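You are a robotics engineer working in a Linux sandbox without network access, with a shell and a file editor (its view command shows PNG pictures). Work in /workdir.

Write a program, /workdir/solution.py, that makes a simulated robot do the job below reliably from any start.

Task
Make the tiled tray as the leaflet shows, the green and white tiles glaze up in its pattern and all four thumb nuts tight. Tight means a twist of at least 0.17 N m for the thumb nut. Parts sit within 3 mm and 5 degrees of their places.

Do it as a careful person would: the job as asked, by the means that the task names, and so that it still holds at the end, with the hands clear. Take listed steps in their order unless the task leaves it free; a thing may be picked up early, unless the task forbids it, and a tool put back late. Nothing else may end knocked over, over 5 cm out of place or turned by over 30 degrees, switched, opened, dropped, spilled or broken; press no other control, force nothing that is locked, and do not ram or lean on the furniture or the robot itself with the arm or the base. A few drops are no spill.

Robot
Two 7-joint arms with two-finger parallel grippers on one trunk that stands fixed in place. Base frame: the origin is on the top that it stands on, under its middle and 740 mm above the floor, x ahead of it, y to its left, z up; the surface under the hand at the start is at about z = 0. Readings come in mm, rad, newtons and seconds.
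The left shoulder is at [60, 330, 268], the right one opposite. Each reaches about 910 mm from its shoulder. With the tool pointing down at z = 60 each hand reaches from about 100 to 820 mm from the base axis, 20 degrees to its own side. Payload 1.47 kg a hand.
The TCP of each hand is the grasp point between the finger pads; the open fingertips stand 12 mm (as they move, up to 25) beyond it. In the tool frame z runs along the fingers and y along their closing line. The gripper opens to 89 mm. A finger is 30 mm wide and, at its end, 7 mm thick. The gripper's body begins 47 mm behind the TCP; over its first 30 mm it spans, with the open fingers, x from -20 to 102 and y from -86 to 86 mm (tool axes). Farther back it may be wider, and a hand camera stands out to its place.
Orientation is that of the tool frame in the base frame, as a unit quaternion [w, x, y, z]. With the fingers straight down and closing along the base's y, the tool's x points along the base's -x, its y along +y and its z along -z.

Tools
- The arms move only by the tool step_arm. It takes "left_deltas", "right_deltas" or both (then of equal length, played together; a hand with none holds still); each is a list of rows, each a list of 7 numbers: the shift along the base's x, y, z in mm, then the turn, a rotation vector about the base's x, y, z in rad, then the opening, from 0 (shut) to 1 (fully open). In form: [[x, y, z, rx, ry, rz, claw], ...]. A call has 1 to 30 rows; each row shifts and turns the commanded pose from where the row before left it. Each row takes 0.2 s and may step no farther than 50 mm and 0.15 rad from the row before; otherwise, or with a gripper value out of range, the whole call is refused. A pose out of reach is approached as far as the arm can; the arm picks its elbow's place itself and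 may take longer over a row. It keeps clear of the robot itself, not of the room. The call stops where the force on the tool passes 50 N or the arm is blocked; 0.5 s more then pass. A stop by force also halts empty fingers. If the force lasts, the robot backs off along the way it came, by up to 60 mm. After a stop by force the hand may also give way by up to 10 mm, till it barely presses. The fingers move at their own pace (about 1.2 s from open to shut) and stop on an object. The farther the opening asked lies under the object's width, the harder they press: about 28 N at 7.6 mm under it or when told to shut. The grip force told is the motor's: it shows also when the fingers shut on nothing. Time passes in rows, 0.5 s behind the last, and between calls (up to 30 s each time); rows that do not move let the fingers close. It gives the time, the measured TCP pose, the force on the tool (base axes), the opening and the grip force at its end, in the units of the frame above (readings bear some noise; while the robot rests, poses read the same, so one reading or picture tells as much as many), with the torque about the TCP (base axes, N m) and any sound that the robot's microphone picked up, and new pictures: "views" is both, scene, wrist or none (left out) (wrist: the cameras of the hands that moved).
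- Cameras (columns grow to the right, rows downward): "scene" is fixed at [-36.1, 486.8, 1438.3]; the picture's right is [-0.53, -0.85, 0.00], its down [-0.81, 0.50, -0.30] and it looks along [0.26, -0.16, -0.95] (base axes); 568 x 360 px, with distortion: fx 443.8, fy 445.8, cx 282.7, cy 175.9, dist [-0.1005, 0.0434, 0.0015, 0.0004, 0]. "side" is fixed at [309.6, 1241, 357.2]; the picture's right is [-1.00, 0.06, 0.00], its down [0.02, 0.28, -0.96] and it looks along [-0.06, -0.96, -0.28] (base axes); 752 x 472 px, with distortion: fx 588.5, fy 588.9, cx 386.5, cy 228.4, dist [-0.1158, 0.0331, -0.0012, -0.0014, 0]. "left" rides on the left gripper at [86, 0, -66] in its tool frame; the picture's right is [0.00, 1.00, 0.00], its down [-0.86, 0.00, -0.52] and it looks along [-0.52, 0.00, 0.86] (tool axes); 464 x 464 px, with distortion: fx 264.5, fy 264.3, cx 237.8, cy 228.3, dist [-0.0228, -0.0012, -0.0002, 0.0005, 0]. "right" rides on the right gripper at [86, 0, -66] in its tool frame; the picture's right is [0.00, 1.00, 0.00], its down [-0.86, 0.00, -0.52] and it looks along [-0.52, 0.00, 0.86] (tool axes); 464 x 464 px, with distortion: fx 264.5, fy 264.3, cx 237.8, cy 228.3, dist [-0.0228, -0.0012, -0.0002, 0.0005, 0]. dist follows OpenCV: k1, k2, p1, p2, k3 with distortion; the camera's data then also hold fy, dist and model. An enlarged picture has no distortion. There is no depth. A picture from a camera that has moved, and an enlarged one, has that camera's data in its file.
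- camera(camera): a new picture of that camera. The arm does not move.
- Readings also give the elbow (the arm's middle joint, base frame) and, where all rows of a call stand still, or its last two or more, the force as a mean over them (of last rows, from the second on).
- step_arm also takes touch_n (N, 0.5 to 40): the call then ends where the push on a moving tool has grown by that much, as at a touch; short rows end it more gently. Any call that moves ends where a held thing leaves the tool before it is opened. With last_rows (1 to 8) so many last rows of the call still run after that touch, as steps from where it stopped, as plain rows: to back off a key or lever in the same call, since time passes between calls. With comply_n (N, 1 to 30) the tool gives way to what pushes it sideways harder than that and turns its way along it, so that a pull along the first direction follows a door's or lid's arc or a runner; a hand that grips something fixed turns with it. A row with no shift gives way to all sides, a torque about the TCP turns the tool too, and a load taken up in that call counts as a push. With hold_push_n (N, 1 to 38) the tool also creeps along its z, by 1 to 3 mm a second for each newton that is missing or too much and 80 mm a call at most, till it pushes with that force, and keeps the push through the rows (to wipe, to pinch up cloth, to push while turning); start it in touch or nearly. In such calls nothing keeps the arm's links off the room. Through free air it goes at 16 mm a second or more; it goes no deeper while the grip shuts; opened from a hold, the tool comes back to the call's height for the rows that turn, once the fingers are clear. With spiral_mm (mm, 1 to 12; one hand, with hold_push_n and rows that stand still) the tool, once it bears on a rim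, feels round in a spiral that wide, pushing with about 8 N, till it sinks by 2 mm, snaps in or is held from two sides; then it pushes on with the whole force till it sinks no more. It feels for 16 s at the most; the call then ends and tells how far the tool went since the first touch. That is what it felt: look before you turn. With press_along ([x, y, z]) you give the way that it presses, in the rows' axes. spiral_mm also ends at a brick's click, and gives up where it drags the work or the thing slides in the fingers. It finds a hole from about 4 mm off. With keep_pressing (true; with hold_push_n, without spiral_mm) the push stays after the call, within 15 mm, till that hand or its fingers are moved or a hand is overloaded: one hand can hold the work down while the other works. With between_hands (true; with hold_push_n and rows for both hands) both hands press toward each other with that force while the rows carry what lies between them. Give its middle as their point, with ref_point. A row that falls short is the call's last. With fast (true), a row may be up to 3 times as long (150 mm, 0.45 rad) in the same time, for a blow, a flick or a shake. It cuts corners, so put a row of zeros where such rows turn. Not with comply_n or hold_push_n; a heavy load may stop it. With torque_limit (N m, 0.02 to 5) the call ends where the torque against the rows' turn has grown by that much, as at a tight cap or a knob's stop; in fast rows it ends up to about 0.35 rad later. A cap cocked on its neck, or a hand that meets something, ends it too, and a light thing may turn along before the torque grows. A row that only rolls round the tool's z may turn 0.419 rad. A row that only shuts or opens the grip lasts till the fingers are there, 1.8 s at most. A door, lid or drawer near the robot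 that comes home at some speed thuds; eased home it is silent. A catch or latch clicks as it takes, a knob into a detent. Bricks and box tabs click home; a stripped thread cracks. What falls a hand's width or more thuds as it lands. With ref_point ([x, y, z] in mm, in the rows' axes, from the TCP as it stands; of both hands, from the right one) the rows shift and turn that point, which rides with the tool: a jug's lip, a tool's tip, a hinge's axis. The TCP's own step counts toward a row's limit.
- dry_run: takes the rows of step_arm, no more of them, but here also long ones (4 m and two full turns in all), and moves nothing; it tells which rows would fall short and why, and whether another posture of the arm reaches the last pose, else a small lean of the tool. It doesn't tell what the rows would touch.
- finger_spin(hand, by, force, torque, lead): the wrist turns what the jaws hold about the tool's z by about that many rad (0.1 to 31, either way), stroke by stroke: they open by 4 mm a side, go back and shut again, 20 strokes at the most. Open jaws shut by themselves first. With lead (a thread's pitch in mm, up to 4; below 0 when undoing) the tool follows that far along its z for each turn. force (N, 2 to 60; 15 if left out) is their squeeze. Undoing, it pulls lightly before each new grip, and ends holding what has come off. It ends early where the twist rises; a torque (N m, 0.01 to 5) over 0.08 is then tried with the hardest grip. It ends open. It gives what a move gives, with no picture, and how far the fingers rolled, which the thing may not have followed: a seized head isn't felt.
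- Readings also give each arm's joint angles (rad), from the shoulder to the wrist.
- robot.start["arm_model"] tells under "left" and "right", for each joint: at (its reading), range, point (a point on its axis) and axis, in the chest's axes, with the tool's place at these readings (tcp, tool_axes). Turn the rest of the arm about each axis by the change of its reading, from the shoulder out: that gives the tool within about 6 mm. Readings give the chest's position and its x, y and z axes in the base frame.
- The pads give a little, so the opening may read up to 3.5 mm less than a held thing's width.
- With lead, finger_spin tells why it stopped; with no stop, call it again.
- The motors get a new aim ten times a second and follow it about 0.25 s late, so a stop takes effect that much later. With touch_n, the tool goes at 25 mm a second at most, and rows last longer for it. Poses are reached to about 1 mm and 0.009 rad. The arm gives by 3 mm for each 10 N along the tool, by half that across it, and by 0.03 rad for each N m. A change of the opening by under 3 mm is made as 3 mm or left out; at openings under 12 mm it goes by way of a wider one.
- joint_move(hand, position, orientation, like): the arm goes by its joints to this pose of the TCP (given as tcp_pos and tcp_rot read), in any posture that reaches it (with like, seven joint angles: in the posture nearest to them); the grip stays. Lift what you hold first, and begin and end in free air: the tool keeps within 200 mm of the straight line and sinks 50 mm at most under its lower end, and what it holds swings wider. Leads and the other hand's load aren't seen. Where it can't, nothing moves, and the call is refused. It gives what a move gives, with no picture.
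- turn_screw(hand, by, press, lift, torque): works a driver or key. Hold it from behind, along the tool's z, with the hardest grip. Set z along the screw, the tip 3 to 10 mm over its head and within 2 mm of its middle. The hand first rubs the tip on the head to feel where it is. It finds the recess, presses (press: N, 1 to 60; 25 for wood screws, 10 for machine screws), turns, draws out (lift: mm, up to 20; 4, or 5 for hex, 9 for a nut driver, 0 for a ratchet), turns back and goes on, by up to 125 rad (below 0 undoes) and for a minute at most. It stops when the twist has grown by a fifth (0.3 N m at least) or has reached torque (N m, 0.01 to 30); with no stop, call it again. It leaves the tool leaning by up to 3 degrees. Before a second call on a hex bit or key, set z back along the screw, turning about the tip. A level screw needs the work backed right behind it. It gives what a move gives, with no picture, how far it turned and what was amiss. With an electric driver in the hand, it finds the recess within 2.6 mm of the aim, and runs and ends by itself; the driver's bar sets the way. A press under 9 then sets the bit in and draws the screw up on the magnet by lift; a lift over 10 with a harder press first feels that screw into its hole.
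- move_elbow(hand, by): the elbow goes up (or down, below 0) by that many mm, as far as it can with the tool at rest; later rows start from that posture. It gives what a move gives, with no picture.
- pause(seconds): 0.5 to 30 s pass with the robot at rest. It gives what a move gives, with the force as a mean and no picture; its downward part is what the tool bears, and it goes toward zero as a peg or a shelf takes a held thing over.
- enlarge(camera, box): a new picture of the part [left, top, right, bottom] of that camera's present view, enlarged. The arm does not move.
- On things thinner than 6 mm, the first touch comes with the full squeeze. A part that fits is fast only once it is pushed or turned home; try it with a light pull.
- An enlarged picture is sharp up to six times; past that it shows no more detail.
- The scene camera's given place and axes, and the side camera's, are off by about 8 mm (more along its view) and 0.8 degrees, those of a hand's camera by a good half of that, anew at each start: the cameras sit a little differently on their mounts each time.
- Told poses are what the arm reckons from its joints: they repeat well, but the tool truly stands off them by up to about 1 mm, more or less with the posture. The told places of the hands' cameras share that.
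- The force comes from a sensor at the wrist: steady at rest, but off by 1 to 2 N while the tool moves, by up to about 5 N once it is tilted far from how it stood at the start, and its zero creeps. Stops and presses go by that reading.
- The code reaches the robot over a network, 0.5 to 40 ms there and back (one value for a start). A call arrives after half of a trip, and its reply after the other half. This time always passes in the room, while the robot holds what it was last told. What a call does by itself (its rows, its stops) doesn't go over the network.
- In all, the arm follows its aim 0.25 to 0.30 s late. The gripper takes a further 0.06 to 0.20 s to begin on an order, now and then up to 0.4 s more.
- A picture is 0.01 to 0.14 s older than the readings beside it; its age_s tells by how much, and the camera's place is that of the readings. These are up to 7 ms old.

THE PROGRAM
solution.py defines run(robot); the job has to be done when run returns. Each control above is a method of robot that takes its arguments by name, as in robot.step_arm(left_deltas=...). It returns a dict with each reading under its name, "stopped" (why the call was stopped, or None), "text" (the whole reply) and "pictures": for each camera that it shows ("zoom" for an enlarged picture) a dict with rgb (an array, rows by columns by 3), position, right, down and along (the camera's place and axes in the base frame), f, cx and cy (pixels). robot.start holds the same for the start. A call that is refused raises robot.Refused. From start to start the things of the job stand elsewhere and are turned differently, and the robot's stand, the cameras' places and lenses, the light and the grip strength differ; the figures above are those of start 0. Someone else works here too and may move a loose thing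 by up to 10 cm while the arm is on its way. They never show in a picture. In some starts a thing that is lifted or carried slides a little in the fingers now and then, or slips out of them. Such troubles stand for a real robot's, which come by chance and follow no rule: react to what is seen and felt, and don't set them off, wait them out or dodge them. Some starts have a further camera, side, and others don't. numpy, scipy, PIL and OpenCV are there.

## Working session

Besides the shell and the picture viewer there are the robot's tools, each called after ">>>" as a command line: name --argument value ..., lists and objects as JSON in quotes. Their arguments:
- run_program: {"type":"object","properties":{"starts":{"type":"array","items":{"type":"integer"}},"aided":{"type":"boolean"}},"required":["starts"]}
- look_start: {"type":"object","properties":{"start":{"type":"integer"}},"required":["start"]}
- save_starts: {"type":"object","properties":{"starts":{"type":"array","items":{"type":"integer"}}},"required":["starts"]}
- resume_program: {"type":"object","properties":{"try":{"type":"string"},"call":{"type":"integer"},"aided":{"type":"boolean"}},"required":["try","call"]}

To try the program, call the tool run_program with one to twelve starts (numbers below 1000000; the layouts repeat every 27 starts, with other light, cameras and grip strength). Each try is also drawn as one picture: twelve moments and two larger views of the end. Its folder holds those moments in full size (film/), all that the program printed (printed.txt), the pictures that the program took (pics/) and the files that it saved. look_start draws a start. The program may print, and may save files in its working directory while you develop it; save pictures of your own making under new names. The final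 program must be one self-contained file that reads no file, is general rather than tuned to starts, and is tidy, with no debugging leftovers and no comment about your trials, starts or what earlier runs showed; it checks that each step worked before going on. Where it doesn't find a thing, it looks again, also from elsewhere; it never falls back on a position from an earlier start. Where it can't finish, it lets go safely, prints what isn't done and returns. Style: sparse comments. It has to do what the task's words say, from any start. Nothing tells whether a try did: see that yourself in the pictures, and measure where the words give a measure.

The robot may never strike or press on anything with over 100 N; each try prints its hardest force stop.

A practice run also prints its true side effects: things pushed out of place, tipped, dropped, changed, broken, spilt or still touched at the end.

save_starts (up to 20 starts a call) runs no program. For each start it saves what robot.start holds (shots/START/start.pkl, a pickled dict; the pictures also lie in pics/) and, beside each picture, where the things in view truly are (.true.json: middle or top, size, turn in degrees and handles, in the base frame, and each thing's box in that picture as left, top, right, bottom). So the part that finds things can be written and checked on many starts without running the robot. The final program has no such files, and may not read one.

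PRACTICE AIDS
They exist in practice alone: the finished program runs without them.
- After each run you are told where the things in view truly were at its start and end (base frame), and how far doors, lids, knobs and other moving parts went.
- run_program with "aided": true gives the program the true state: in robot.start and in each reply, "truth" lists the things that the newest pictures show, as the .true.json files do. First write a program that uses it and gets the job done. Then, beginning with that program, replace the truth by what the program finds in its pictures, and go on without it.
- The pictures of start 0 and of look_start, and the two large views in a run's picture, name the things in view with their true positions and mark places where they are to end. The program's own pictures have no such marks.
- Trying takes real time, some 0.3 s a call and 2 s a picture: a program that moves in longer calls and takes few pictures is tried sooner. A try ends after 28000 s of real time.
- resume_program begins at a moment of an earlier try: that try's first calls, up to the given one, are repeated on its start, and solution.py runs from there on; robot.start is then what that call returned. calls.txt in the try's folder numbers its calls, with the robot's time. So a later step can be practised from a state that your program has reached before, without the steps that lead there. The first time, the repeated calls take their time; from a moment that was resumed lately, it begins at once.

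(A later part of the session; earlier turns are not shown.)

```bash
cd /workdir; W=200 dev/lg 026_98 0 200 | head -40; echo; W=200 dev/lg 026_107 0 200 | head -40; echo; W=200 dev/lg 026_100 0 70 | head -40; grep -h mount runs/026_*/out.txt runs/025_*/out.txt | cut -c1-150
```

```text
5 find_board
5 go L (375.6,265.6,300.0|-135.0) r322 roll1.0 rows17 risk 0.04 max 0.14 q35 [0.3 0.1] elb 25
5 go R (399.9,-330.0,330.0|-105.5) r340 roll1.3 rows14 risk 0.08 max 0.09 q35 [ 0.1 -0. ] elb 2
8 track 20 -> True ['1.00/1.00/0.32'] b(314.5,199.2,0.0|82.5) err[-0.5 -2.8]-0.5
9 calibrate L
9 go L (314.5,277.9,300.0|-90.0) r260 roll1.8 rows6 risk 0.16 max 0.16 q35 [0.3 0.2] elb 56
12 unwind -> None [ 0.2 -0.8 0. 2.5 0. 1.4 1.8] (314.9,277.3,299.4|-90.3 t0.4)
13 go L (387.1,168.6,300.0|157.2) r365 roll0.1 rows15 risk 0.03 max 0.14 q35 [0. 0.] elb 7
15 go L (241.8,169.2,300.0|22.4) r243 roll-2.0 rows17 risk 0.07 max 0.07 q35 [-0.2 -0.1] elb 22
18 unwind -> None [ 0.7 -0.8 -0. 2.5 -0. 1.5 -2. ] (241.8,170.2,299.5|22.4 t0.4)
19 go L (318.0,207.5,105.0|67.4) r286 roll-1.5 rows8 risk 0.05 max 0.06 q35 [-0. -0.] elb 2
21 go L (308.1,192.8,105.0|-135.3) r284 roll1.3 rows20 risk 0.05 max 0.05 q35 [-0. -0.] elb 4
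23 mount [-3.1 -4.9 -6.7 -8.6 -1.2 3.8] 0.45 b(316.5,204.4,0.0|82.2) err[1.5 2.4]-0.8
23 MISHAP the left camera could not be calibrated
23 free_hands
28 find_board
28 go L (392.7,140.2,300.0|-157.5) r383 roll0.9 rows3 risk 0.04 max 0.12 q35 [0.4 0.2] elb 98
31 unwind -> None [ 0.5 -0.3 0. 2.2 0. 1.3 0.9] (393.5,139.5,299.6|-157.5)
32 track 20 -> True ['1.00/1.00/0.29'] b(313.2,199.5,0.0|82.3) err[-1.8 -2.5]-0.7
33 calibrate L
33 go L (313.2,278.2,300.0|-90.0) r259 roll1.8 rows9 risk 0.16 max 0.16 q35 [0. 0.] elb 3
35 go L (385.9,169.5,300.0|157.6) r363 roll0.1 rows15 risk 0.03 max 0.14 q35 [0. 0.] elb 7
37 go L (240.4,169.5,300.0|22.4) r242 roll-2.0 rows17 risk 0.07 max 0.07 q35 [-0.2 -0.1] elb 22
40 unwind -> None [ 0.7 -0.8 -0. 2.5 -0. 1.5 -2. ] (240.4,169.4,300.0|22.4 t0.3)
41 go L (316.7,207.8,105.0|67.4) r284 roll-1.5 rows8 risk 0.05 max 0.06 q35 [-0. -0.] elb 2
43 go L (313.2,190.4,105.0|-89.9) r289 roll2.1 rows29 risk 0.11 max 0.11 q35 [-0. -0.] elb 4
45 mount [-2.5 -0.9 -4.8 2.2 -2.4 4.5] 0.51 b(316.6,204.3,0.0|82.1) err[1.6 2.3]-0.9
45 MISHAP the left camera could not be calibrated
45 free_hands
50 find_board
50 go L (435.3,346.0,300.0|-134.7) r376 roll0.7 rows6 risk 0.04 max 0.07 q35 [0.3 0.2] elb 77
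52 track 20 -> True ['1.00/0.94/0.62'] b(312.5,195.7,0.0|82.3) err[-2.5 -6.3]-0.7
53 calibrate L
53 go L (342.7,268.4,300.0|-112.6) r289 roll1.4 rows3 risk 0.09 max 0.09 q35 [-0.1 -0. ] elb 10
55 go L (385.2,165.7,300.0|157.6) r364 roll0.1 rows12 risk 0.03 max 0.07 q35 [0.1 0.1] elb 29
57 go L (239.8,165.6,300.0|22.5) r244 roll-2.0 rows17 risk 0.07 max 0.07 q35 [0. 0.] elb 4
59 go L (315.9,204.1,105.0|67.6) r285 roll-1.5 rows6 risk 0.05 max 0.07 q35 [-0.2 -0.1] elb 65
61 go L (303.4,195.7,105.0|-179.9) r278 roll0.5 rows15 risk 0.08 max 0.08 q35 [-0.3 -0.2] elb 39
63 mount [-3.9 -4. -6.1 -5.2 3.6 -6. ] 0.44 b(316.9,203.8,0.0|82.8) err[1.9 1.8]-0.2
63 MISHAP the left camera could not be calibrated

5 find_board
5 go R (187.3,99.9,300.0|22.5) r448 roll2.3 rows7 risk 0.06 max 0.09 q35 [-0. -0.] elb 3
5 go L (384.8,430.5,330.0|122.7) r340 roll-1.3 rows16 risk 0.13 max 0.62 q35 [-0.7 -0.6] elb 232
8 unwind -> None [-0.4 -0.5 0.1 2.2 0. 1.4 -1.3] (385.3,430.4,329.9|122.4 t0.3)
10 track 20 -> True ['1.00/1.00/0.29'] b(264.9,135.6,0.0|4.2) err[1.9 0.6]0.2
11 calibrate R
11 go R (186.2,136.0,300.0|-0.2) r483 roll1.8 rows3 risk 0.09 max 0.09 q35 [0.3 0. ] elb 9
13 go R (295.2,208.3,300.0|-112.6) r587 roll0.0 rows16 risk 0.06 max 0.06 q35 [ 0.3 -0. ] elb 1
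13 go L (340.6,522.0,330.0|139.9) r340 roll-1.3 rows3 risk 0.13 max 0.14 q35 [0.1 0. ] elb 12
16 go R (320.5,79.9,300.0|134.9) r486 roll-1.8 rows15 risk 0.05 max 0.05 q35 [ 0.3 -0.1] elb 17
18 go R (255.8,135.7,105.0|179.6) r505 roll-1.2 rows6 risk 0.01 max 0.03 q35 [ 0.1 -0. ] elb 0
20 go R (271.3,129.2,105.0|-44.9) r506 roll1.2 rows17 risk 0.01 max 0.01 q35 [ 0.1 -0.1] elb 9
22 mount [-0.9 -6.3 6.5 -2.7 2.1 1.3] 0.79 b(262.9,135.4,0.0|4.2) err[-0.1 0.4]0.2
22 + new gt(280.2,388.1,12.0|6.3) err[ 1.2 1.1 -0.5]0.3
22 + new sr(107.2,-91.3,0.0|84.8) err[0.2 0.7 0. ]-0.2
22 + new gt(288.2,305.4,12.0|6.5) err[ 0.2 0.4 -0.5]0.5
22 + new tn(341.5,-23.2,0.0|179.7) err[-0.5 -0.2 0. ]
23 calibrate L
23 go L (193.2,98.9,300.0|27.6) r267 roll-1.6 rows15 risk 0.06 max 0.13 q35 [-0.1 -0. ] elb 10
23 go R (384.8,-229.5,330.0|-93.0) r340 roll1.2 rows12 risk 0.12 max 0.12 q35 [ 0.5 -0.2] elb 35
27 unwind -> None [ 1. -0.7 0.1 2.5 0. 1.4 -1.7] (194.0,98.8,300.0|27.8)
28 go L (323.5,85.1,300.0|140.3) r360 roll0.1 rows15 risk 0.03 max 0.05 q35 [0.1 0. ] elb 17
28 go R (384.8,-430.5,330.0|-127.5) r340 roll1.2 rows5 risk 0.14 max 0.14 q35 [0. 0.] elb 1
31 go L (286.5,210.5,300.0|-107.4) r256 roll1.8 rows15 risk 0.08 max 0.08 q35 [0.3 0.1] elb 38
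34 unwind -> None [ 0.4 -0.8 0. 2.5 0. 1.4 1.7] (286.0,209.9,300.0|-107.4)
35 go L (254.9,131.2,105.0|-152.4) r278 roll1.3 rows6 risk 0.05 max 0.06 q35 [0. 0.] elb 12
37 go L (268.8,142.3,105.0|49.9) r281 roll-1.5 rows20 risk 0.05 max 0.05 q35 [0.1 0. ] elb 11
39 mount [ 6.4 1.6 9.9 -3.9 -10.3 14.5] 0.43 b(263.0,135.2,0.0|3.8) err[-0. 0.2]-0.2
39 MISHAP the left camera could not be calibrated
39 free_hands
44 find_board
44 go L (309.3,69.8,300.0|49.9) r360 roll-1.5 rows2 risk 0.05 max 0.05 q35 [-0.3 -0.2] elb 94
46 track 20 -> True ['0.99/1.00/0.28'] b(260.3,126.0,0.0|4.7) err[-2.7 -9. ]0.7
47 calibrate L
47 go L (181.9,119.0,300.0|5.1) r244 roll-2.0 rows6 risk 0.07 max 0.07 q35 [-0.4 -0.2] elb 55
49 go L (320.6,75.4,300.0|140.0) r364 roll0.1 rows17 risk 0.03 max 0.07 q35 [-0.3 -0.2] elb 94
51 go L (283.8,201.1,300.0|-107.4) r258 roll1.8 rows15 risk 0.07 max 0.07 q35 [-0.1 -0. ] elb 12
53 go L (252.3,121.8,105.0|-152.5) r283 roll1.3 rows6 risk 0.05 max 0.06 q35 [0.1 0.1] elb 29
55 go L (259.5,135.0,105.0|95.2) r279 roll-0.7 rows15 risk 0.07 max 0.07 q35 [0.2 0.1] elb 20
57 mount [ 22.2 -16.7 9.5 -58.3 -61.1 50.8] 0.14 b(260.4,126.0,0.0|0.3) err[-2.6 -9. ]-3.7

5 find_board
5 go R (257.4,20.3,300.0|-22.6) r402 roll1.7 rows5 risk 0.06 max 0.20 q35 [-0.4 -0.2] elb 69
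5 go L (384.8,430.6,330.0|122.7) r340 roll-1.3 rows16 risk 0.14 max 0.14 q35 [-0.2 -0. ] elb 11
8 track 20 -> True ['1.00/1.00/0.29'] b(331.1,-9.2,0.0|-89.7) err[0.1 2.8]-0.7
9 calibrate R
9 go R (258.5,21.3,300.0|-22.7) r403 roll1.7 rows1 risk 0.06 max 0.06 q35 [-0.1 -0. ] elb 7
11 go R (386.9,46.4,300.0|-135.1) r498 roll-0.1 rows15 risk 0.04 max 0.06 q35 [-0.1 -0. ] elb 8
13 go R (360.8,-82.0,300.0|112.2) r390 roll-1.9 rows15 risk 0.07 max 0.07 q35 [-0.1 0. ] elb 1
15 go R (322.1,-9.1,105.0|179.7) r414 roll-0.9 rows9 risk 0.04 max 0.17 q35 [-0.1 -0. ] elb 12
17 go R (337.5,-15.6,105.0|-45.1) r419 roll1.5 rows17 risk 0.05 max 0.13 q35 [-0.1 -0. ] elb 1
19 mount [-4.8 2. -0.3 0.8 7.6 -0.8] 0.99 b(330.9,-11.3,0.0|-89.4) err[-0.1 0.7]-0.4
19 + new tn(497.7,-27.3,0.0|-175.2) err[-1.3 0.7 0. ]
19 + new tn(435.3,-175.5,0.0|-176.6) err[-1.7 0.5 0. ]
19 + new tn(311.8,-197.9,0.0|128.7) err[-0.2 1.1 0. ]
19 + new tn(362.3,-465.3,0.0|179.8) err[-1.7 2.7 0. ]
19 + new gt(424.5,188.3,12.0|4.3) err[-0.5 1.3 -0.5]0.3
19 + new gt(193.8,210.2,12.0|149.3) err[-1.2 0.2 -0.5]0.3
20 calibrate L
20 go L (253.5,-25.4,300.0|10.4) r405 roll-1.9 rows15 risk 0.07 max 0.07 q35 [-0.3 -0.1] elb 54
20 go R (271.3,-596.2,330.0|-157.1) r340 roll1.3 rows22 risk 0.17 max 0.17 q35 [-0. 0.] elb 1
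23 unwind -> None [-0.7 -0.5 -0.1 2.2 -0.1 1.4 -1.2] (271.3,-596.7,330.5|-157.2)
25 go L (373.7,-77.3,300.0|122.9) r514 roll-0.1 rows15 risk 0.05 max 0.06 q35 [0.2 0. ] elb 16
27 go L (375.7,53.4,300.0|-124.7) r420 roll1.7 rows15 risk 0.06 max 0.06 q35 [ 0.2 -0. ] elb 7
29 go L (323.3,-16.2,105.0|-147.2) r435 roll1.5 rows5 risk 0.05 max 0.05 q35 [0.1 0. ] elb 7
31 go L (336.1,-3.8,105.0|55.3) r433 roll-1.3 rows20 risk 0.04 max 0.04 q35 [ 0.2 -0. ] elb 5
33 mount [-7.7 2.6 -1.2 5.4 2.5 -0.6] 0.97 b(331.0,-11.2,0.0|-89.4) err[0. 0.8]-0.4
33 + new sr(444.0,-335.1,0.0|179.4) err[-0. 0.9 0. ]0.4
34 go L (555.0,55.4,300.0|55.1) r566 roll-1.7 rows9 risk 0.09 max 0.09 q35 [ 0.4 -0. ] elb 7
36 + new wt(417.7,270.7,12.0|4.2) err[-1.3 1.7 -0.5]0.2
36 + new gt(411.9,351.6,12.0|3.7) err[-1.1 0.6 -0.5]-0.3
36 go R (559.4,-167.5,300.0|-67.2) r525 roll1.7 rows15 risk 0.05 max 0.09 q35 [-0.1 -0.1] elb 21
36 go L (400.0,330.1,330.0|105.5) r340 roll-1.3 rows8 risk 0.05 max 0.06 q35 [ 0.2 -0.1] elb 12
39 + new lr(286.8,-425.9,0.0|90.0) err[0.8 0.1 0. ]-0.0
39 go L (308.5,231.3,300.0|150.5) r267 roll-0.1 rows6 risk 0.07 max 0.07 q35 [-0.1 -0. ] elb 13
41 + new wt(277.7,351.3,12.0|149.0) err[-1.3 0.3 -0.5]0.0
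41 + new gt(236.1,280.4,12.0|149.1) err[-0.9 0.4 -0.5]0.1
41 go R (459.9,-517.2,300.0|-112.3) r442 roll1.6 rows9 risk 0.06 max 0.06 q35 [ 0.4 -0.1] elb 16
43 + new sr(477.6,-551.3,0.0|37.9) err[ 0.6 -0.3 0. ]-0.1
43 go R (308.7,-409.3,300.0|-179.5) r261 roll0.3 rows9 risk 0.20 max 0.20 q35 [-0. 0.] elb 1
45 + new lr(235.6,-350.3,0.0|90.0) err[ 0.6 -0.3 0. ]0.0
  19   25   mount [-4.8  2.  -0.3  0.8  7.6 -0.8] 0.99 b(330.9,-11.3,0.0|-89.4) err[-0.1  0.7]-0.4
  33   53   mount [-7.7  2.6 -1.2  5.4  2.5 -0.6] 0.97 b(331.0,-11.2,0.0|-89.4) err[0.  0.8]-0.4
  19   28   mount [ 2.  -0.4  9.6 -2.1  7.5  2.9] 0.85 b(283.9,308.3,0.0|-21.8) err[-0.1  0.3]0.2
  32   52   mount [ 1.5  4.1 -6.2 -7.  -2.9 -1.6] 0.76 b(283.9,308.2,0.0|-21.8) err[-0.1  0.2]0.2
  22   30   mount [-0.9 -6.3  6.5 -2.7  2.1  1.3] 0.79 b(262.9,135.4,0.0|4.2) err[-0.1  0.4]0.2
  39   61   mount [  6.4   1.6   9.9  -3.9 -10.3  14.5] 0.43 b(263.0,135.2,0.0|3.8) err[-0.   0.2]-0.2
  57   84   mount [ 22.2 -16.7   9.5 -58.3 -61.1  50.8] 0.14 b(260.4,126.0,0.0|0.3) err[-2.6 -9. ]-3.7
  75  113   mount [ -4.6  -2.6   8.  -12.9  15.6  14.3] 0.19 b(264.8,129.9,0.0|4.6) err[ 1.8 -5.1]0.6
  95  141   mount [-8.9 10.5  5.6 38.7 18.4 35.6] 0.10 b(266.8,127.1,0.0|3.7) err[ 3.8 -7.9]-0.3
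  21   29   mount [-2.2  1.3 -0.3  1.2  7.5 -4.3] 0.82 b(400.9,311.1,0.0|-77.8) err[0.9 0.1]0.2
  35   61   mount [ -3.6  -4.7  -0.7 -10.1   7.1   5.9] 0.73 b(400.9,311.1,0.0|-78.1) err[0.9 0.1]-0.1
  20   28   mount [ 1.1  4.7 -4.2  2.7 -6.3 -5.7] 0.98 b(284.6,187.0,0.0|-76.0) err[-0.4 -0. ]0.0
  32   54   mount [-3.8  3.   2.1  7.5 -2.4  3.9] 0.72 b(284.7,187.0,0.0|-76.0) err[-0.3  0. ]0.0
  22   30   mount [ 2.3 -2.4 -7.6  8.3  5.1 -3.3] 0.98 b(408.3,207.6,0.0|-52.3) err[0.3 0.6]-0.3
  38   59   mount [ 2.5 -4.  -2.7 -3.3 -7.7 -1.9] 0.76 b(408.1,207.6,0.0|-52.3) err[0.1 0.6]-0.3
  21   27   mount [ 0.3 -0.1 -0.6 -1.1 -2.6  4.6] 0.99 b(321.3,105.3,0.0|0.4) err[0.3 0.3]-0.6
  36   53   mount [ 1.5  0.4  6.5 -3.1 -1.8 -3.1] 0.97 b(321.2,105.2,0.0|0.7) err[0.2 0.2]-0.3
  23   33   mount [-3.1 -4.9 -6.7 -8.6 -1.2  3.8] 0.45 b(316.5,204.4,0.0|82.2) err[1.5 2.4]-0.8
  45   65   mount [-2.5 -0.9 -4.8  2.2 -2.4  4.5] 0.51 b(316.6,204.3,0.0|82.1) err[1.6 2.3]-0.9
  63   89   mount [-3.9 -4.  -6.1 -5.2  3.6 -6. ] 0.44 b(316.9,203.8,0.0|82.8) err[1.9 1.8]-0.2
  81  114   mount [-2.6 -5.2 -6.5 -9.4 -1.7  4.2] 0.44 b(316.5,204.2,0.0|82.2) err[1.5 2.2]-0.8
  19   23   mount [ 5.5  4.7  5.6  0.3 -5.   7.2] 0.75 b(253.2,342.9,0.0|9.5) 
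  33   52   mount [  0.2  -2.1   2.2   9.7   4.1 -17.9] 0.70 b(253.4,343.0,0.0|10.9) 
  19   27   mount [-0.5 -0.3 -0.9 -0.7 10.8 -0.1] 0.83 b(363.7,328.8,0.0|5.7) 
  35   62   mount [-2.6 -1.4 -0.9 -0.5  1.5  0.4] 0.71 b(363.7,328.8,0.0|5.4) 
  19   22   mount [-3.3  2.6  1.4 -0.7  5.9 14. ] 0.96 b(253.4,343.3,0.0|9.6) 
  33   49   mount [-2.3 -2.3 -2.8 -0.3  5.1 -2.8] 0.70 b(253.4,343.3,0.0|10.4) 
  19   27   mount [-0.9  0.3  7.2  5.6  0.6  0.7] 0.74 b(283.3,308.8,0.0|-21.9) 
  35   58   mount [-1.2 -3.7  6.4  1.   7.   8.7] 0.77 b(283.3,308.7,0.0|-21.7) 
```

```bash
cd /workdir; cat src/a_vision.py
```

```text
"""Assembles the tiled tray: long rails, white tiles, green tiles, short rails, thumb nuts.

Lengths are in mm, angles in rad, poses are 4x4 matrices in the base frame.
A part's frame has x along its length and its origin in the middle of its underside.
"""
import itertools
import time
from collections import namedtuple
from functools import lru_cache

import cv2
import numpy as np
from numpy.linalg import inv, norm
from scipy import ndimage
from scipy.spatial.distance import cdist
from scipy.spatial.transform import Rotation

PI = np.pi
RING = np.array([[np.cos(a), np.sin(a), 0] for a in np.arange(48) * PI / 24])

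# ---------------------------------------------------------------- the kit

BOARD_TOP, RAIL_TOP, STUD_TOP, REST_TOP = 10, 30, 37, 12
STUDS = [(u, v) for u in (-111, 111) for v in (-86, 86)]
NUT_RADIUS, NUT_HEIGHT, NUT_BORE, COLLAR_RADIUS, COLLAR_HEIGHT = 10.8, 16, 3.1, 6.5, 4
BOXES = {
    'board': [(-120, -95, 0, 120, 95, BOARD_TOP)]
             + [(u - 3, v - 3, 0, u + 3, v + 3, STUD_TOP) for u, v in STUDS],
    'long rail': [(-120, -9, 0, 120, 9, 10), (-101.5, -9, 0, 101.5, 9, 20)],
    'short rail': [(-95, -9, 10, 95, 9, 20), (-76.5, -9, 0, 76.5, 9, 20)],
    'white tile': [(-50, -24.5, 0, 50, 24.5, 9)],
    'green tile': [(-50, -24.5, 0, 50, 24.5, 9)],
    'thumb nut': [(-11, -6, 0, 11, 6, NUT_HEIGHT), (-6, -11, 0, 6, 11, NUT_HEIGHT)],
}
KIT = {'long rail': 2, 'short rail': 2, 'white tile': 2, 'green tile': 4, 'thumb nut': 4}
FINGERTIPS = {'long rail': 6, 'short rail': 11, 'white tile': 2, 'green tile': 2, 'thumb nut': 6}
GLIMPSED, SURVEYED, EXAMINED = range(3)
OTHER, TABLE, PLY, WOOD, BRASS, GREEN, WHITE, UNSEEN = range(8)
MATERIAL = {'board': PLY, 'long rail': WOOD, 'short rail': WOOD,
            'white tile': WHITE, 'green tile': GREEN, 'thumb nut': BRASS}
ROUNDING = {PLY: 0.6, WOOD: 0.6, WHITE: 1.2, GREEN: 1.2, BRASS: 1.3}


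# ---------------------------------------------------------------- geometry

def pose(x=0.0, y=0.0, z=0.0, yaw=0.0):
    c, s = np.cos(yaw), np.sin(yaw)
    return np.array([[c, -s, 0, x], [s, c, 0, y], [0, 0, 1, z], [0, 0, 0, 1.0]])


def twist(six):
    T = np.eye(4)
    T[:3, :3] = cv2.Rodrigues(np.array(six[3:6], float))[0]
    T[:3, 3] = six[:3]
    return T


def tipped(about_x=0.0, about_y=0.0):
    return twist([0, 0, 0, about_x, 0, 0]) @ twist([0, 0, 0, 0, about_y, 0])


def apply(T, points):
    return np.asarray(points, float) @ T[:3, :3].T + T[:3, 3]


def yaw_of(T):
    return np.arctan2(-T[0, 1], T[1, 1])


def wrap(angle, period=2 * PI):
    return (angle + period / 2) % period - period / 2


def unit(vectors):
    return vectors / np.maximum(norm(vectors, axis=-1, keepdims=True), 1e-9)


def cheapest(options):
    return min(options, key=lambda option: option[0])


def best(options):
    return max(options, key=lambda option: option[0])


def difference(a, b):
    """Shift and rotation vector, in base axes, that lead from pose a to pose b."""
    turn = Rotation.from_matrix(b[:3, :3] @ a[:3, :3].T).as_rotvec()
    return np.r_[b[:3, 3] - a[:3, 3], turn]


def apart(a, b):
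    return norm(difference(a, b) * [1, 1, 1, 100, 100, 100])


def advanced(T, six):
    out = twist(six)
    out[:3, :3] = out[:3, :3] @ T[:3, :3]
    out[:3, 3] += T[:3, 3]
    return out


def box_points(boxes, step):
    """Points that fill the boxes, their corners included."""
    grids = [np.meshgrid(*[np.linspace(b[i], b[i + 3], int((b[i + 3] - b[i]) / step) + 2) for i in range(3)])
             for b in boxes]
    return np.vstack([np.stack(grid, -1).reshape(-1, 3) for grid in grids])


def tip_reach(opening):
    """How far the fingertips stand beyond the TCP; the fingers swing on links."""
    return np.sqrt(55 ** 2 - (opening / 2 - 8.9) ** 2) - 29.6


def finger_boxes(opening):
    y, z = opening / 2, tip_reach(opening)
    one = [(-15, y, z - 8, 15, y + 7, z), (-16, y, z - 42, 16, y + 13, z - 8),
           (-19, y + 2, z - 60, 19, y + 27, z - 38), (-19, min(y + 2, 14), -72, 19, y + 42, z - 54)]
    return np.array(one + [(a, -e, c, d, -b, f) for a, b, c, d, e, f in one])


def box_distance(boxes, points):
    """Signed distance of points from a body made of boxes."""
    d = np.maximum(boxes[:, :3] - points[..., None, :], points[..., None, :] - boxes[:, 3:])
    return (norm(np.maximum(d, 0), axis=-1) + np.minimum(d.max(-1), 0)).min(-1)


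class Part:
    """A part that has toppled is kept as an upright one in its place, with toppled as its true z axis."""

    def __init__(self, kind, T):
        self.kind, self.T, self.material, self.is_tile = kind, T, MATERIAL[kind], 'tile' in kind
        self.trust, self.inlaid, self.toppled, self.clutter = GLIMPSED, False, None, np.zeros((0, 3))
        self.boxes = np.array(BOXES[kind], float)
        self.body = self.boxes[:1] if kind == 'board' else self.boxes
        self.size = self.body[:, 3:].max(0) - self.body[:, :3].min(0)

    @property
    def centre(self):
        return apply(self.T, [0, 0, self.size[2] / 2])

    @property
    def top(self):
        return apply(self.T, box_points(self.boxes, 1000))[:, 2].max() + 12 * (self.toppled is not None)

    def points(self, step):
        return apply(self.T, box_points(self.body, step))

    def distance(self, points):
        return box_distance(self.boxes, apply(inv(self.T), points))

    def hit(self, eye, points):
        """Where the rays from the eye enter the part: 1 at the points, inf for a miss."""
        back = inv(self.T)
        origin = apply(back, eye)
        ray = (apply(back, points) - origin)[:, None] + 1e-9
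        a, b = (self.boxes[:, :3] - origin) / ray, (self.boxes[:, 3:] - origin) / ray
        near, far = np.minimum(a, b).max(-1), np.maximum(a, b).min(-1)
        return np.where(near < far, near, np.inf).min(-1)

    def outline(self, eye):
        """Points of the silhouette (of an inlaid tile, of its top) in the part's frame, with tangents and normals."""
        eye, r = apply(inv(self.T), eye), ROUNDING[self.material]
        rows = []
        if self.material == BRASS:
            for radius, z, side in ((COLLAR_RADIUS, 0, -1), (NUT_RADIUS, COLLAR_HEIGHT, -1), (NUT_RADIUS, NUT_HEIGHT, 1)):
                p = RING * (radius - r) + [0, 0, z - side * r]
                on = (((eye - p) * RING).sum(1) > 0) != (side * (eye[2] - z) > 0)
                if radius < NUT_RADIUS:
                    on &= norm((p * (eye[2] - COLLAR_HEIGHT) + eye * COLLAR_HEIGHT)[:, :2], axis=1) > NUT_RADIUS * abs(eye[2])
                rows.append(np.c_[p, np.cross([0, 0, 1], RING), RING + [0, 0, side]][on])
            for out, z in itertools.product(unit(np.cross([[0, 0, 1], [0, 0, -1]], eye)), range(7, 14)):
                rows.append(np.r_[out[:2] * (NUT_RADIUS - r), z, 0, 0, 1, out])
        else:
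            for box, (a, b, c) in itertools.product(self.body, ((0, 1, 2), (1, 0, 2), (2, 0, 1))):
                ends, n = {-1: box[:3] + r, 1: box[3:] - r}, int(5 + (box[a + 3] - box[a]) / 5)
                for sb, sc in itertools.product((-1, 1), repeat=2):
                    faces_b, faces_c = sb * (eye[b] - ends[sb][b]) > 0, sc * (eye[c] - ends[sc][c]) > 0
                    if (faces_c and c == 2) if self.inlaid else faces_b != faces_c:
                        edge = np.zeros((n, 9))
                        edge[:, a] = np.linspace(ends[-1][a] + 1.5, ends[1][a] - 1.5, n)
                        edge[:, [b, c, 3 + a, 6 + b, 6 + c]] = ends[sb][b], ends[sc][c], 1, sb, sc * (not faces_c)
                        rows.append(edge[1::3] if a == 2 else edge)
        p, tangent, away = np.split(np.vstack(rows), 3, axis=1)
        out = unit(np.cross(tangent, p - eye))
        out *= np.sign((out * away).sum(1, keepdims=True))
        return p + r * out, tangent, out


def size_of(kind):
    return Part(kind, pose()).size


def bore_outline(top):
    return RING[::2] * NUT_BORE + [0, 0, NUT_HEIGHT * top], np.cross([0, 0, 1], RING[::2]), -RING[::2]


# ---------------------------------------------------------------- pictures

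def chroma(rgb):
    """Log ratios red to green and green to blue, and log brightness."""
    log = np.log(rgb + 8)
    return np.stack([log[..., 0] - log[..., 1], log[..., 1] - log[..., 2], log[..., 1]], -1)


def table_colour(colours, last):
    a, b, light = np.moveaxis(colours, -1, 0)
    if last is None:
        pink = (a > 0.08) & (a < 0.45) & (abs(b) < 0.2) & (a - b > 0.05)
    else:
        pink = np.hypot(a - last[0], b - last[1]) < 0.08
    pink &= light > 4.2
    if pink.mean() > 0.08:
        return np.median(colours[pink], 0)
    return np.array([0.23, 0.03, 5.0]) if last is None else last


def materials(colours):
    """The material of each pixel, from its colour relative to the table's."""
    a, b, light = np.moveaxis(colours, -1, 0)
    return np.select(
        [(a < -0.33) & (b > 0.02),
         (b > 0.57) | ((b > 0.46) & (a < -0.02)),
         (b > 0.13) & (a < 0.3) & (a > 0.22 * b - 0.07),
         (b > 0.13) & (a < 0.3),
         (a < -0.125) & (light > -0.25),
         (abs(a) < 0.125) & (b > -0.13) & (light > -1.1)],
        [GREEN, BRASS, WOOD, PLY, WHITE, TABLE], OTHER).astype(np.uint8)


def camera_pose(picture):
    u, _, v = np.linalg.svd(np.array([picture[k] for k in ('right', 'down', 'along')], float).T)
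    T = pose(*picture['position'])
    T[:3, :3] = u @ v
    return T


class View:
    def __init__(self, picture, error=np.eye(4), table=None):
        self.told = camera_pose(picture)
        self.T = self.told @ error
        self.focal = np.array([picture['f'], picture.get('fy', picture['f'])])
        self.middle = np.array([picture['cx'], picture['cy']]) - 0.5
        self.lens = picture.get('dist', np.zeros(5))
        self.rgb = cv2.GaussianBlur(np.asarray(picture['rgb'], np.float32), (0, 0), 0.6)
        colours = chroma(self.rgb)
        self.table = table_colour(colours, table)
        self.labels = materials(colours - self.table)
        self.labels[[0, 1, -2, -1]] = self.labels[:, [0, 1, -2, -1]] = UNSEEN
        self.tool, self.loads = None, []

    @property
    def eye(self):
        return self.T[:3, 3]

    def paint(self, image, T, boxes, value):
        corners = self.project(apply(T, box_points(boxes, 1000)))
        cv2.fillConvexPoly(image, cv2.convexHull(corners.round().astype(np.int32)), value)

    def hide_fingers(self, opening, margin):
        for box in finger_boxes(opening):
            self.paint(self.labels, self.tool, [box + np.repeat([-margin, margin], 3)], UNSEEN)

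    def project(self, points):
        q = (np.asarray(points) - self.eye) @ self.T[:3, :3]
        depth = np.maximum(q[..., 2], 1.0)
        x, y = q[..., 0] / depth, q[..., 1] / depth
        r2 = np.minimum(x * x + y * y, 2.5)
        k1, k2, p1, p2, k3 = self.lens
        gain = 1 + r2 * (k1 + r2 * (k2 + r2 * k3)) + 2 * (p1 * y.clip(-2, 2) + p2 * x.clip(-2, 2))
        return np.stack([x * gain + p2 * r2, y * gain + p1 * r2], -1) * self.focal + self.middle

    def label(self, pixels, image=None):
        at = np.rint(np.clip(pixels, 0, np.array(self.labels.shape[::-1]) - 1)).astype(int)
        return (self.labels if image is None else image)[at[..., 1], at[..., 0]]

    def label_at(self, points):
        return self.label(self.project(points))

    def covered(self, parts, margin):
        """The pixels that show one of the parts, taken that much wider."""
        mask = np.zeros_like(self.labels)
        for part in parts:
            self.paint(mask, part.T, part.boxes + np.array([-1, -1, 0, 1, 1, 0]) * margin, 1)
        return mask


def likeness(labels, material):
    """1 where the labels show that material, less for those that it is mistaken for."""
    table = np.zeros(UNSEEN + 1)
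    table[material] = 1
    for other, value in {BRASS: {WOOD: 0.8, PLY: 0.75}, WOOD: {BRASS: 0.8, PLY: 0.4},
                         PLY: {WOOD: 0.6, BRASS: 0.6, WHITE: 0.5}, GREEN: {WHITE: 0.3}}.get(material, {}).items():
        table[other] = value
    return table[labels]


# ---------------------------------------------------------------- fitting shapes to edges

Edges = namedtuple('Edges', 'view points pixels normals found weights tangents share')
Fit = namedtuple('Fit', 'support share spread agreement')


def find_edges(view, part, others, reach):
    """Looks across the part's visible silhouette, reach mm to either side, for its edge."""
    local, tangent, out = part.outline(view.eye)
    rim = len(local)
    facing = unit(view.eye - part.centre) @ part.T[:3, 2]
    if part.material == BRASS and reach < 4 and norm(part.centre - view.eye) < 230 and abs(facing) > 0.55:
        local, tangent, out = (np.vstack(pair) for pair in zip((local, tangent, out), bore_outline(facing > 0)))
    points, beside = apply(part.T, local), apply(part.T, local + 0.9 * out)
    pixels = view.project(points)
    along = unit(view.project(apply(part.T, local + 0.2 * tangent)) - pixels)
    normals = np.c_[-along[:, 1], along[:, 0]]
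    scale = ((view.project(beside) - pixels) * normals).sum(1) / 0.9
    normals *= np.sign(scale)[:, None]
    visible = (view.label(pixels + 3 * normals) != UNSEEN) & (view.label(pixels - 3 * normals) != UNSEEN)
    outermost = np.isinf(part.hit(view.eye, beside)) | (part.material == BRASS)
    real = outermost | part.inlaid
    for other in others:
        if other is not part:
            visible &= other.hit(view.eye, 2 * points - beside) > 0.997
            if other.material == part.material:
                visible &= (other.hit(view.eye, beside) > 1.25) & (other.distance(points) > 4.5)
    keep = visible & real
    points, pixels, along, normals = points[keep], pixels[keep], along[keep], normals[keep]
    share = keep.sum() / max(real.sum(), 1)
    if not keep.any():
        return Edges(view, points, pixels, normals, keep[keep], scale[keep], tangent[keep], share)

    bore = np.flatnonzero(keep) >= rim
    span = np.clip(reach * abs(scale[keep]), 2.5, 60)[:, None]
    offsets = np.arange(-int(2 * span.max()) - 10, int(2 * span.max()) + 11) / 2
    line = pixels[:, None] + offsets[:, None] * normals[:, None]
    profile = sum(cv2.remap(view.rgb, (line + k * along[:, None]).astype(np.float32), None, cv2.INTER_LINEAR,
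                            borderMode=cv2.BORDER_REPLICATE) for k in (-1, 0, 1)) / 3
    labels = view.label(line)
    like = likeness(labels, part.material)
    like[bore] = profile[bore, :, 1] > 0.55 * profile[bore, :, 1].max(1, keepdims=True)
    like = ndimage.uniform_filter1d(like, 7, axis=1)
    inner, outer = like[:, 5:-15], like[:, 15:-5]
    colours = chroma(profile) * [1.5, 1.5, 0.8]
    if part.material == GREEN:  # as dark as the joints between tiles, so only its hue tells it from them
        profile = colours = profile @ [[-0.0125], [0.025], [-0.0125]]
    step = norm(colours[:, 7:-13] - colours[:, 13:-7], axis=2)
    offsets = offsets[10:-10]
    score = step / (step + 0.3) * (0.15 + inner) * (1.15 - outer) * (1 - 0.4 * (offsets / span) ** 2)
    hidden = ndimage.maximum_filter1d(labels, 9, axis=1)[:, 10:-10] == UNSEEN
    score[(abs(offsets) > span) | hidden] = 0
    peak, rows = score.argmax(1), np.arange(len(points))

    window = profile[rows[:, None], peak[:, None] + np.arange(5, 16)]
    slope = np.einsum('ijk,ik->ij', np.diff(window, axis=1), window[:, -1] - window[:, 0]).clip(0) ** 2
    fine = slope @ (np.arange(10) / 2 - 2.25) / np.maximum(slope.sum(1), 1e-6)
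    found = (score[rows, peak] > 0.07) & (step[rows, peak] > 0.1)
    weights = np.where(points[:, 2] > part.centre[2], 1.0, 0.4) * np.where(outermost[keep], 1.0, 0.25)
    return Edges(view, points, pixels + (offsets[peak] + fine)[:, None] * normals, normals,
                 found, weights, tangent[keep], share)


def misfit(edges, motion=np.eye(4)):
    return np.concatenate([((e.view.project(apply(motion, e.points)) - e.pixels) * e.normals).sum(1)
                           for e in edges])


def solve(residual, x, sigma, edges, reach):
    """Robust Gauss-Newton with a prior around zero; gives x and its covariance."""
    trust = np.concatenate([e.found * e.weights for e in edges])
    prior = np.diag(1 / sigma ** 2)
    for scale in np.geomspace(max(2 * reach, 1), max(reach / 4, 0.6), 4):
        r = residual(x)
        jacobian = np.stack([(residual(x + d) - r) / 1e-5 for d in np.eye(len(x)) * 1e-5], 1)
        step = np.zeros(len(x))
        for _ in range(4):
            weighted = jacobian.T * trust / (1 + ((r + jacobian @ step) / (2 * scale)) ** 2) ** 2
            covariance = inv(weighted @ jacobian + prior)
            step = -covariance @ (weighted @ r + prior @ x)
        x = x + step
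    return x, covariance


def reaches(first):
    return [r for r in (24, 12, 6, 3) if r <= first] + [1.2, 1.2]


def fit(views, parts, others, sigma, reach):
    """Moves the parts as one body onto their edges; sigma is its freedom in the first part's axes."""
    frame = parts[0].T @ pose(z=parts[0].size[2] / 2)
    back, before = inv(frame), [p.T for p in parts]
    x, sigma = np.zeros(6), np.array(sigma, float)
    for r in reaches(reach):
        undo = frame @ inv(twist(x)) @ back
        edges = [find_edges(v, p, [*parts, *others, *v.loads], r) for v in views for p in parts]
        x, covariance = solve(lambda y: misfit(edges, frame @ twist(y) @ back @ undo), x, sigma, edges, r)
        for p, T in zip(parts, before):
            p.T = frame @ twist(x) @ back @ T
    slack = np.concatenate([np.maximum(1.3, 0.6 * e.view.focal[0] / norm(e.points - e.view.eye, axis=1))
                            for e in edges])
    off = np.where(np.concatenate([e.found for e in edges]), abs(misfit(edges, frame @ twist(x) @ back @ undo)) / slack, 9)
    tangents = abs(np.vstack([e.tangents for e in edges]))
    groups = [tangents[:, 0] > 0.7, tangents[:, 1] > 0.7] if len(parts) == 1 else [tangents[:, 2] < 0.7]
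    weights = np.concatenate([e.weights for e in edges])
    support = min([np.average(off[g] < 1, weights=weights[g]) for g in groups if g.sum() > 3], default=0.0)
    return Fit(support, np.mean([e.share for e in edges]), np.sqrt(covariance.diagonal()[:2].max()),
               weights @ np.exp(-off ** 2 / 2) / max(weights.sum(), 1))


def fit_mount(views, board, play):
    """Finds how a hand camera truly sits on its mount, from views of the board, whose place has that much play."""
    start, x = board.T, np.zeros(9)
    sigma = np.array([8, 8, 8, 0.012, 0.012, 0.012, play, play, 0.2])

    def place(y):
        for v in views:
            v.T = v.told @ twist(y)
        return start @ pose(y[6], y[7], 0, y[8])

    for r in [24] + reaches(24):
        undo = inv(board.T)
        edges = [find_edges(v, board, [], r) for v in views]
        x, _ = solve(lambda y: misfit(edges, place(y) @ undo), x, sigma, edges, r)
        board.T = place(x)
    close = [e.found & (abs(misfit([e], board.T @ undo)) < 1.7 * e.view.focal[0] / e.view.eye[2]) for e in edges]
    return twist(x), min(good.sum() / max(len(good), 30) for good in close)


def colour_match(view, part, others):
    """How well the part's inside has its colour, and how much of its surroundings is table."""
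    grid = box_points([np.r_[-0.36 * part.size[:2], 0, 0.36 * part.size[:2], 0]], 6)
    points = apply(part.T, grid + [0, 0, part.size[2] * 0.7])
    labels = view.label_at(points)
    seen = labels != UNSEEN
    for other in others:
        if other is not part:
            seen &= other.hit(view.eye, points) > 0.98
    local, _, out = part.outline(view.eye)
    around = view.label_at(apply(part.T, local + 7 * out))
    inside = likeness(labels[seen], part.material).sum() / max(seen.sum(), 1)
    return inside, np.sum(around == TABLE) / max(np.sum(around != UNSEEN), 1)


def flat(z_play=0.5):
    return [15, 15, z_play, 0.002, 0.002, 0.2]


def blobs(view, labels, heights, step=2.0):
    """Rectangles (pose, length, width) round the places that show those labels at all the heights."""
    radius = min(1.5 * view.eye[2], 520)
    axis = np.arange(-radius, radius, step)
    x, y = np.meshgrid(axis + view.eye[0], axis + view.eye[1])
    mask = np.all([np.isin(view.label_at(np.dstack([x, y, 0 * x + z])), labels) for z in heights], 0)
    mask = cv2.morphologyEx(ndimage.binary_fill_holes(mask).astype(np.uint8), cv2.MORPH_OPEN, np.ones((3, 3)))
    for contour in cv2.findContours(mask, cv2.RETR_EXTERNAL, cv2.CHAIN_APPROX_NONE)[0]:
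        (cx, cy), (a, b), angle = cv2.minAreaRect(contour)
        yaw = np.radians(angle if a > b else angle + 90)
        yield pose(x[0, 0] + cx * step, y[0, 0] + cy * step, 0, yaw), (max(a, b) + 1) * step, (min(a, b) + 1) * step


def candidates(view):
    for T, length, width in blobs(view, (WOOD, BRASS), (5, 10, 15)):
        if 150 < length < 275 and 10 < width < 38:
            yield [Part(kind, T) for kind in ('long rail', 'short rail')]
    for T, length, width in blobs(view, (WOOD, BRASS, PLY), (9,)):
        if length < 48 and 16 < width < 32:
            yield [Part('thumb nut', T)]
    for kind in ('white tile', 'green tile'):
        for T, length, width in blobs(view, (MATERIAL[kind],), (REST_TOP + 4, REST_TOP + 8)):
            if 80 < length < 122 and 36 < width < 68:
                yield [Part(kind, T @ pose(z=REST_TOP))]


def fit_lying(view, part, others):
    """Fits a part in the plane that it lies in; a tile's rounded edges make its size a poor guide to its height."""
    before, height = part.T, part.centre[2]
    result = fit([view], [part], others, flat(6 if part.is_tile else 0.5), 6)
    ray = part.centre - view.eye
    part.T = pose(*ray * (height - part.centre[2]) / ray[2]) @ part.T
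    part.T = advanced(before, difference(before, part.T) * [1, 1, 0, 0, 0, 1])
    return result


def discover(view, known):
    """Parts that lie flat in the picture and aren't among the known ones."""
    new = []
    for options in candidates(view):
        if any(p.distance(options[0].centre) < 6 for p in known + new):
            continue
        rated = []
        for part in options:
            result = fit_lying(view, part, known)
            inside, on_table = colour_match(view, part, known)
            ends = view.label_at(apply(part.T, [[side * (part.size[0] / 2 + 4), 0, 9] for side in (-1, 1)]))
            whole = result.share > 0.7 and result.spread < 3 and UNSEEN not in ends
            if whole and result.support > 0.7 and inside > 0.72 and on_table > 0.4:
                rated.append((result.support + inside, part))
        if rated:
            new.append(best(rated)[1])
    return new


def plane(near, radius, step, z):
    return np.mgrid[-radius:radius + 1:step, -radius:radius + 1:step, :1].transpose(1, 2, 3, 0)[:, :, 0] + [*near[:2], z]


def match(grid, inside, outside, kind, yaws, band):
    """The pose on the grid that has the most of one image inside the part and of the other in a band round it."""
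    step = round(grid[1, 0, 0] - grid[0, 0, 0])
    n = int((norm(size_of(kind)[:2]) / 2 + band) / step)
    patch, matches = plane((0, 0), n * step, step, 9.5), []
    for yaw in yaws:
        distance = Part(kind, pose(yaw=yaw)).distance(patch)
        score = sum(cv2.filter2D(image.astype(np.float32), -1, mask / mask.sum(), borderType=cv2.BORDER_CONSTANT)
                    for image, mask in ((inside, distance < 1), (outside, (distance > 3) & (distance < band))))
        row, column = np.unravel_index(score.argmax(), score.shape)
        matches.append((score.max(), pose(*grid[row, column], yaw)))
    return best(matches)


def recognise(views, guess, known):
    """Tries each way in which a fallen part can come to rest; gives the best one's agreement and the part."""
    middle = pose(z=10 if guess.material == BRASS else guess.size[2] / 2)
    if guess.material == BRASS:
        ways = [(pose(yaw=yaw) @ tipped(0, tilt), (0.02 + 0.2 * np.sin(tilt), 0.02))
                for tilt, yaw in [(0, 0), (PI, 0), *itertools.product((0.87, PI / 2), np.arange(8) * PI / 4)]]
    elif guess.material == WOOD:
        ways = [(tipped(roll), (0.02, 0.1)) for roll in np.arange(4) * PI / 2]
    else:
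        ways = [(tipped(*tilt), (0.1, 0.1)) for tilt in [(0, 0), (0.7, 0), (-0.7, 0), *0.25 * RING[::12, :2]]]
    trials = []
    for way, play in ways:
        part = Part(guess.kind, guess.T @ middle @ way @ inv(middle))
        for reach in (12 if part.is_tile else 6, 3):
            result = fit(views, [part], known, [15, 15, 15, *play, 0.1], reach)
        colour = np.median([colour_match(view, part, known)[0] for view in views])
        trials.append((result.agreement - max(0.7 - colour, 0), part))
    return best(trials)


def stand_in(part):
    """Poses a fallen part like an upright one that the fingers would take at the same spot."""
    T, up = part.T, part.T[:3, 2]
    roll, (x, y, z) = np.arctan2(T[2, 1], T[2, 2]), apply(T, [0, 0, 10])
    if part.material == BRASS:
        if up[2] < 0.85:
            part.T, part.toppled = pose(x, y, z - (9 if up[2] > -0.7 else 7), np.arctan2(up[1], up[0])), up
    elif part.material == WOOD:
        part.T = T @ pose(z=10) @ tipped(-roll) @ pose(z=-10)
        if z < 13:
            part.T = pose(x, y, 0, yaw_of(part.T))
        if abs(roll) > PI / 4:
            part.T, part.toppled = part.T @ pose(z=12.7 - FINGERTIPS[part.kind]), up
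    elif abs(roll) > 0.12:
        heel, low_edge = max(min(abs(roll), 0.25), abs(roll) - 0.45), pose(0, -np.copysign(24.5, roll), 9)
        part.T = T @ low_edge @ tipped(np.copysign(heel, roll) - roll) @ inv(low_edge) @ pose(z=11 * heel - 1)
        part.toppled = up
```

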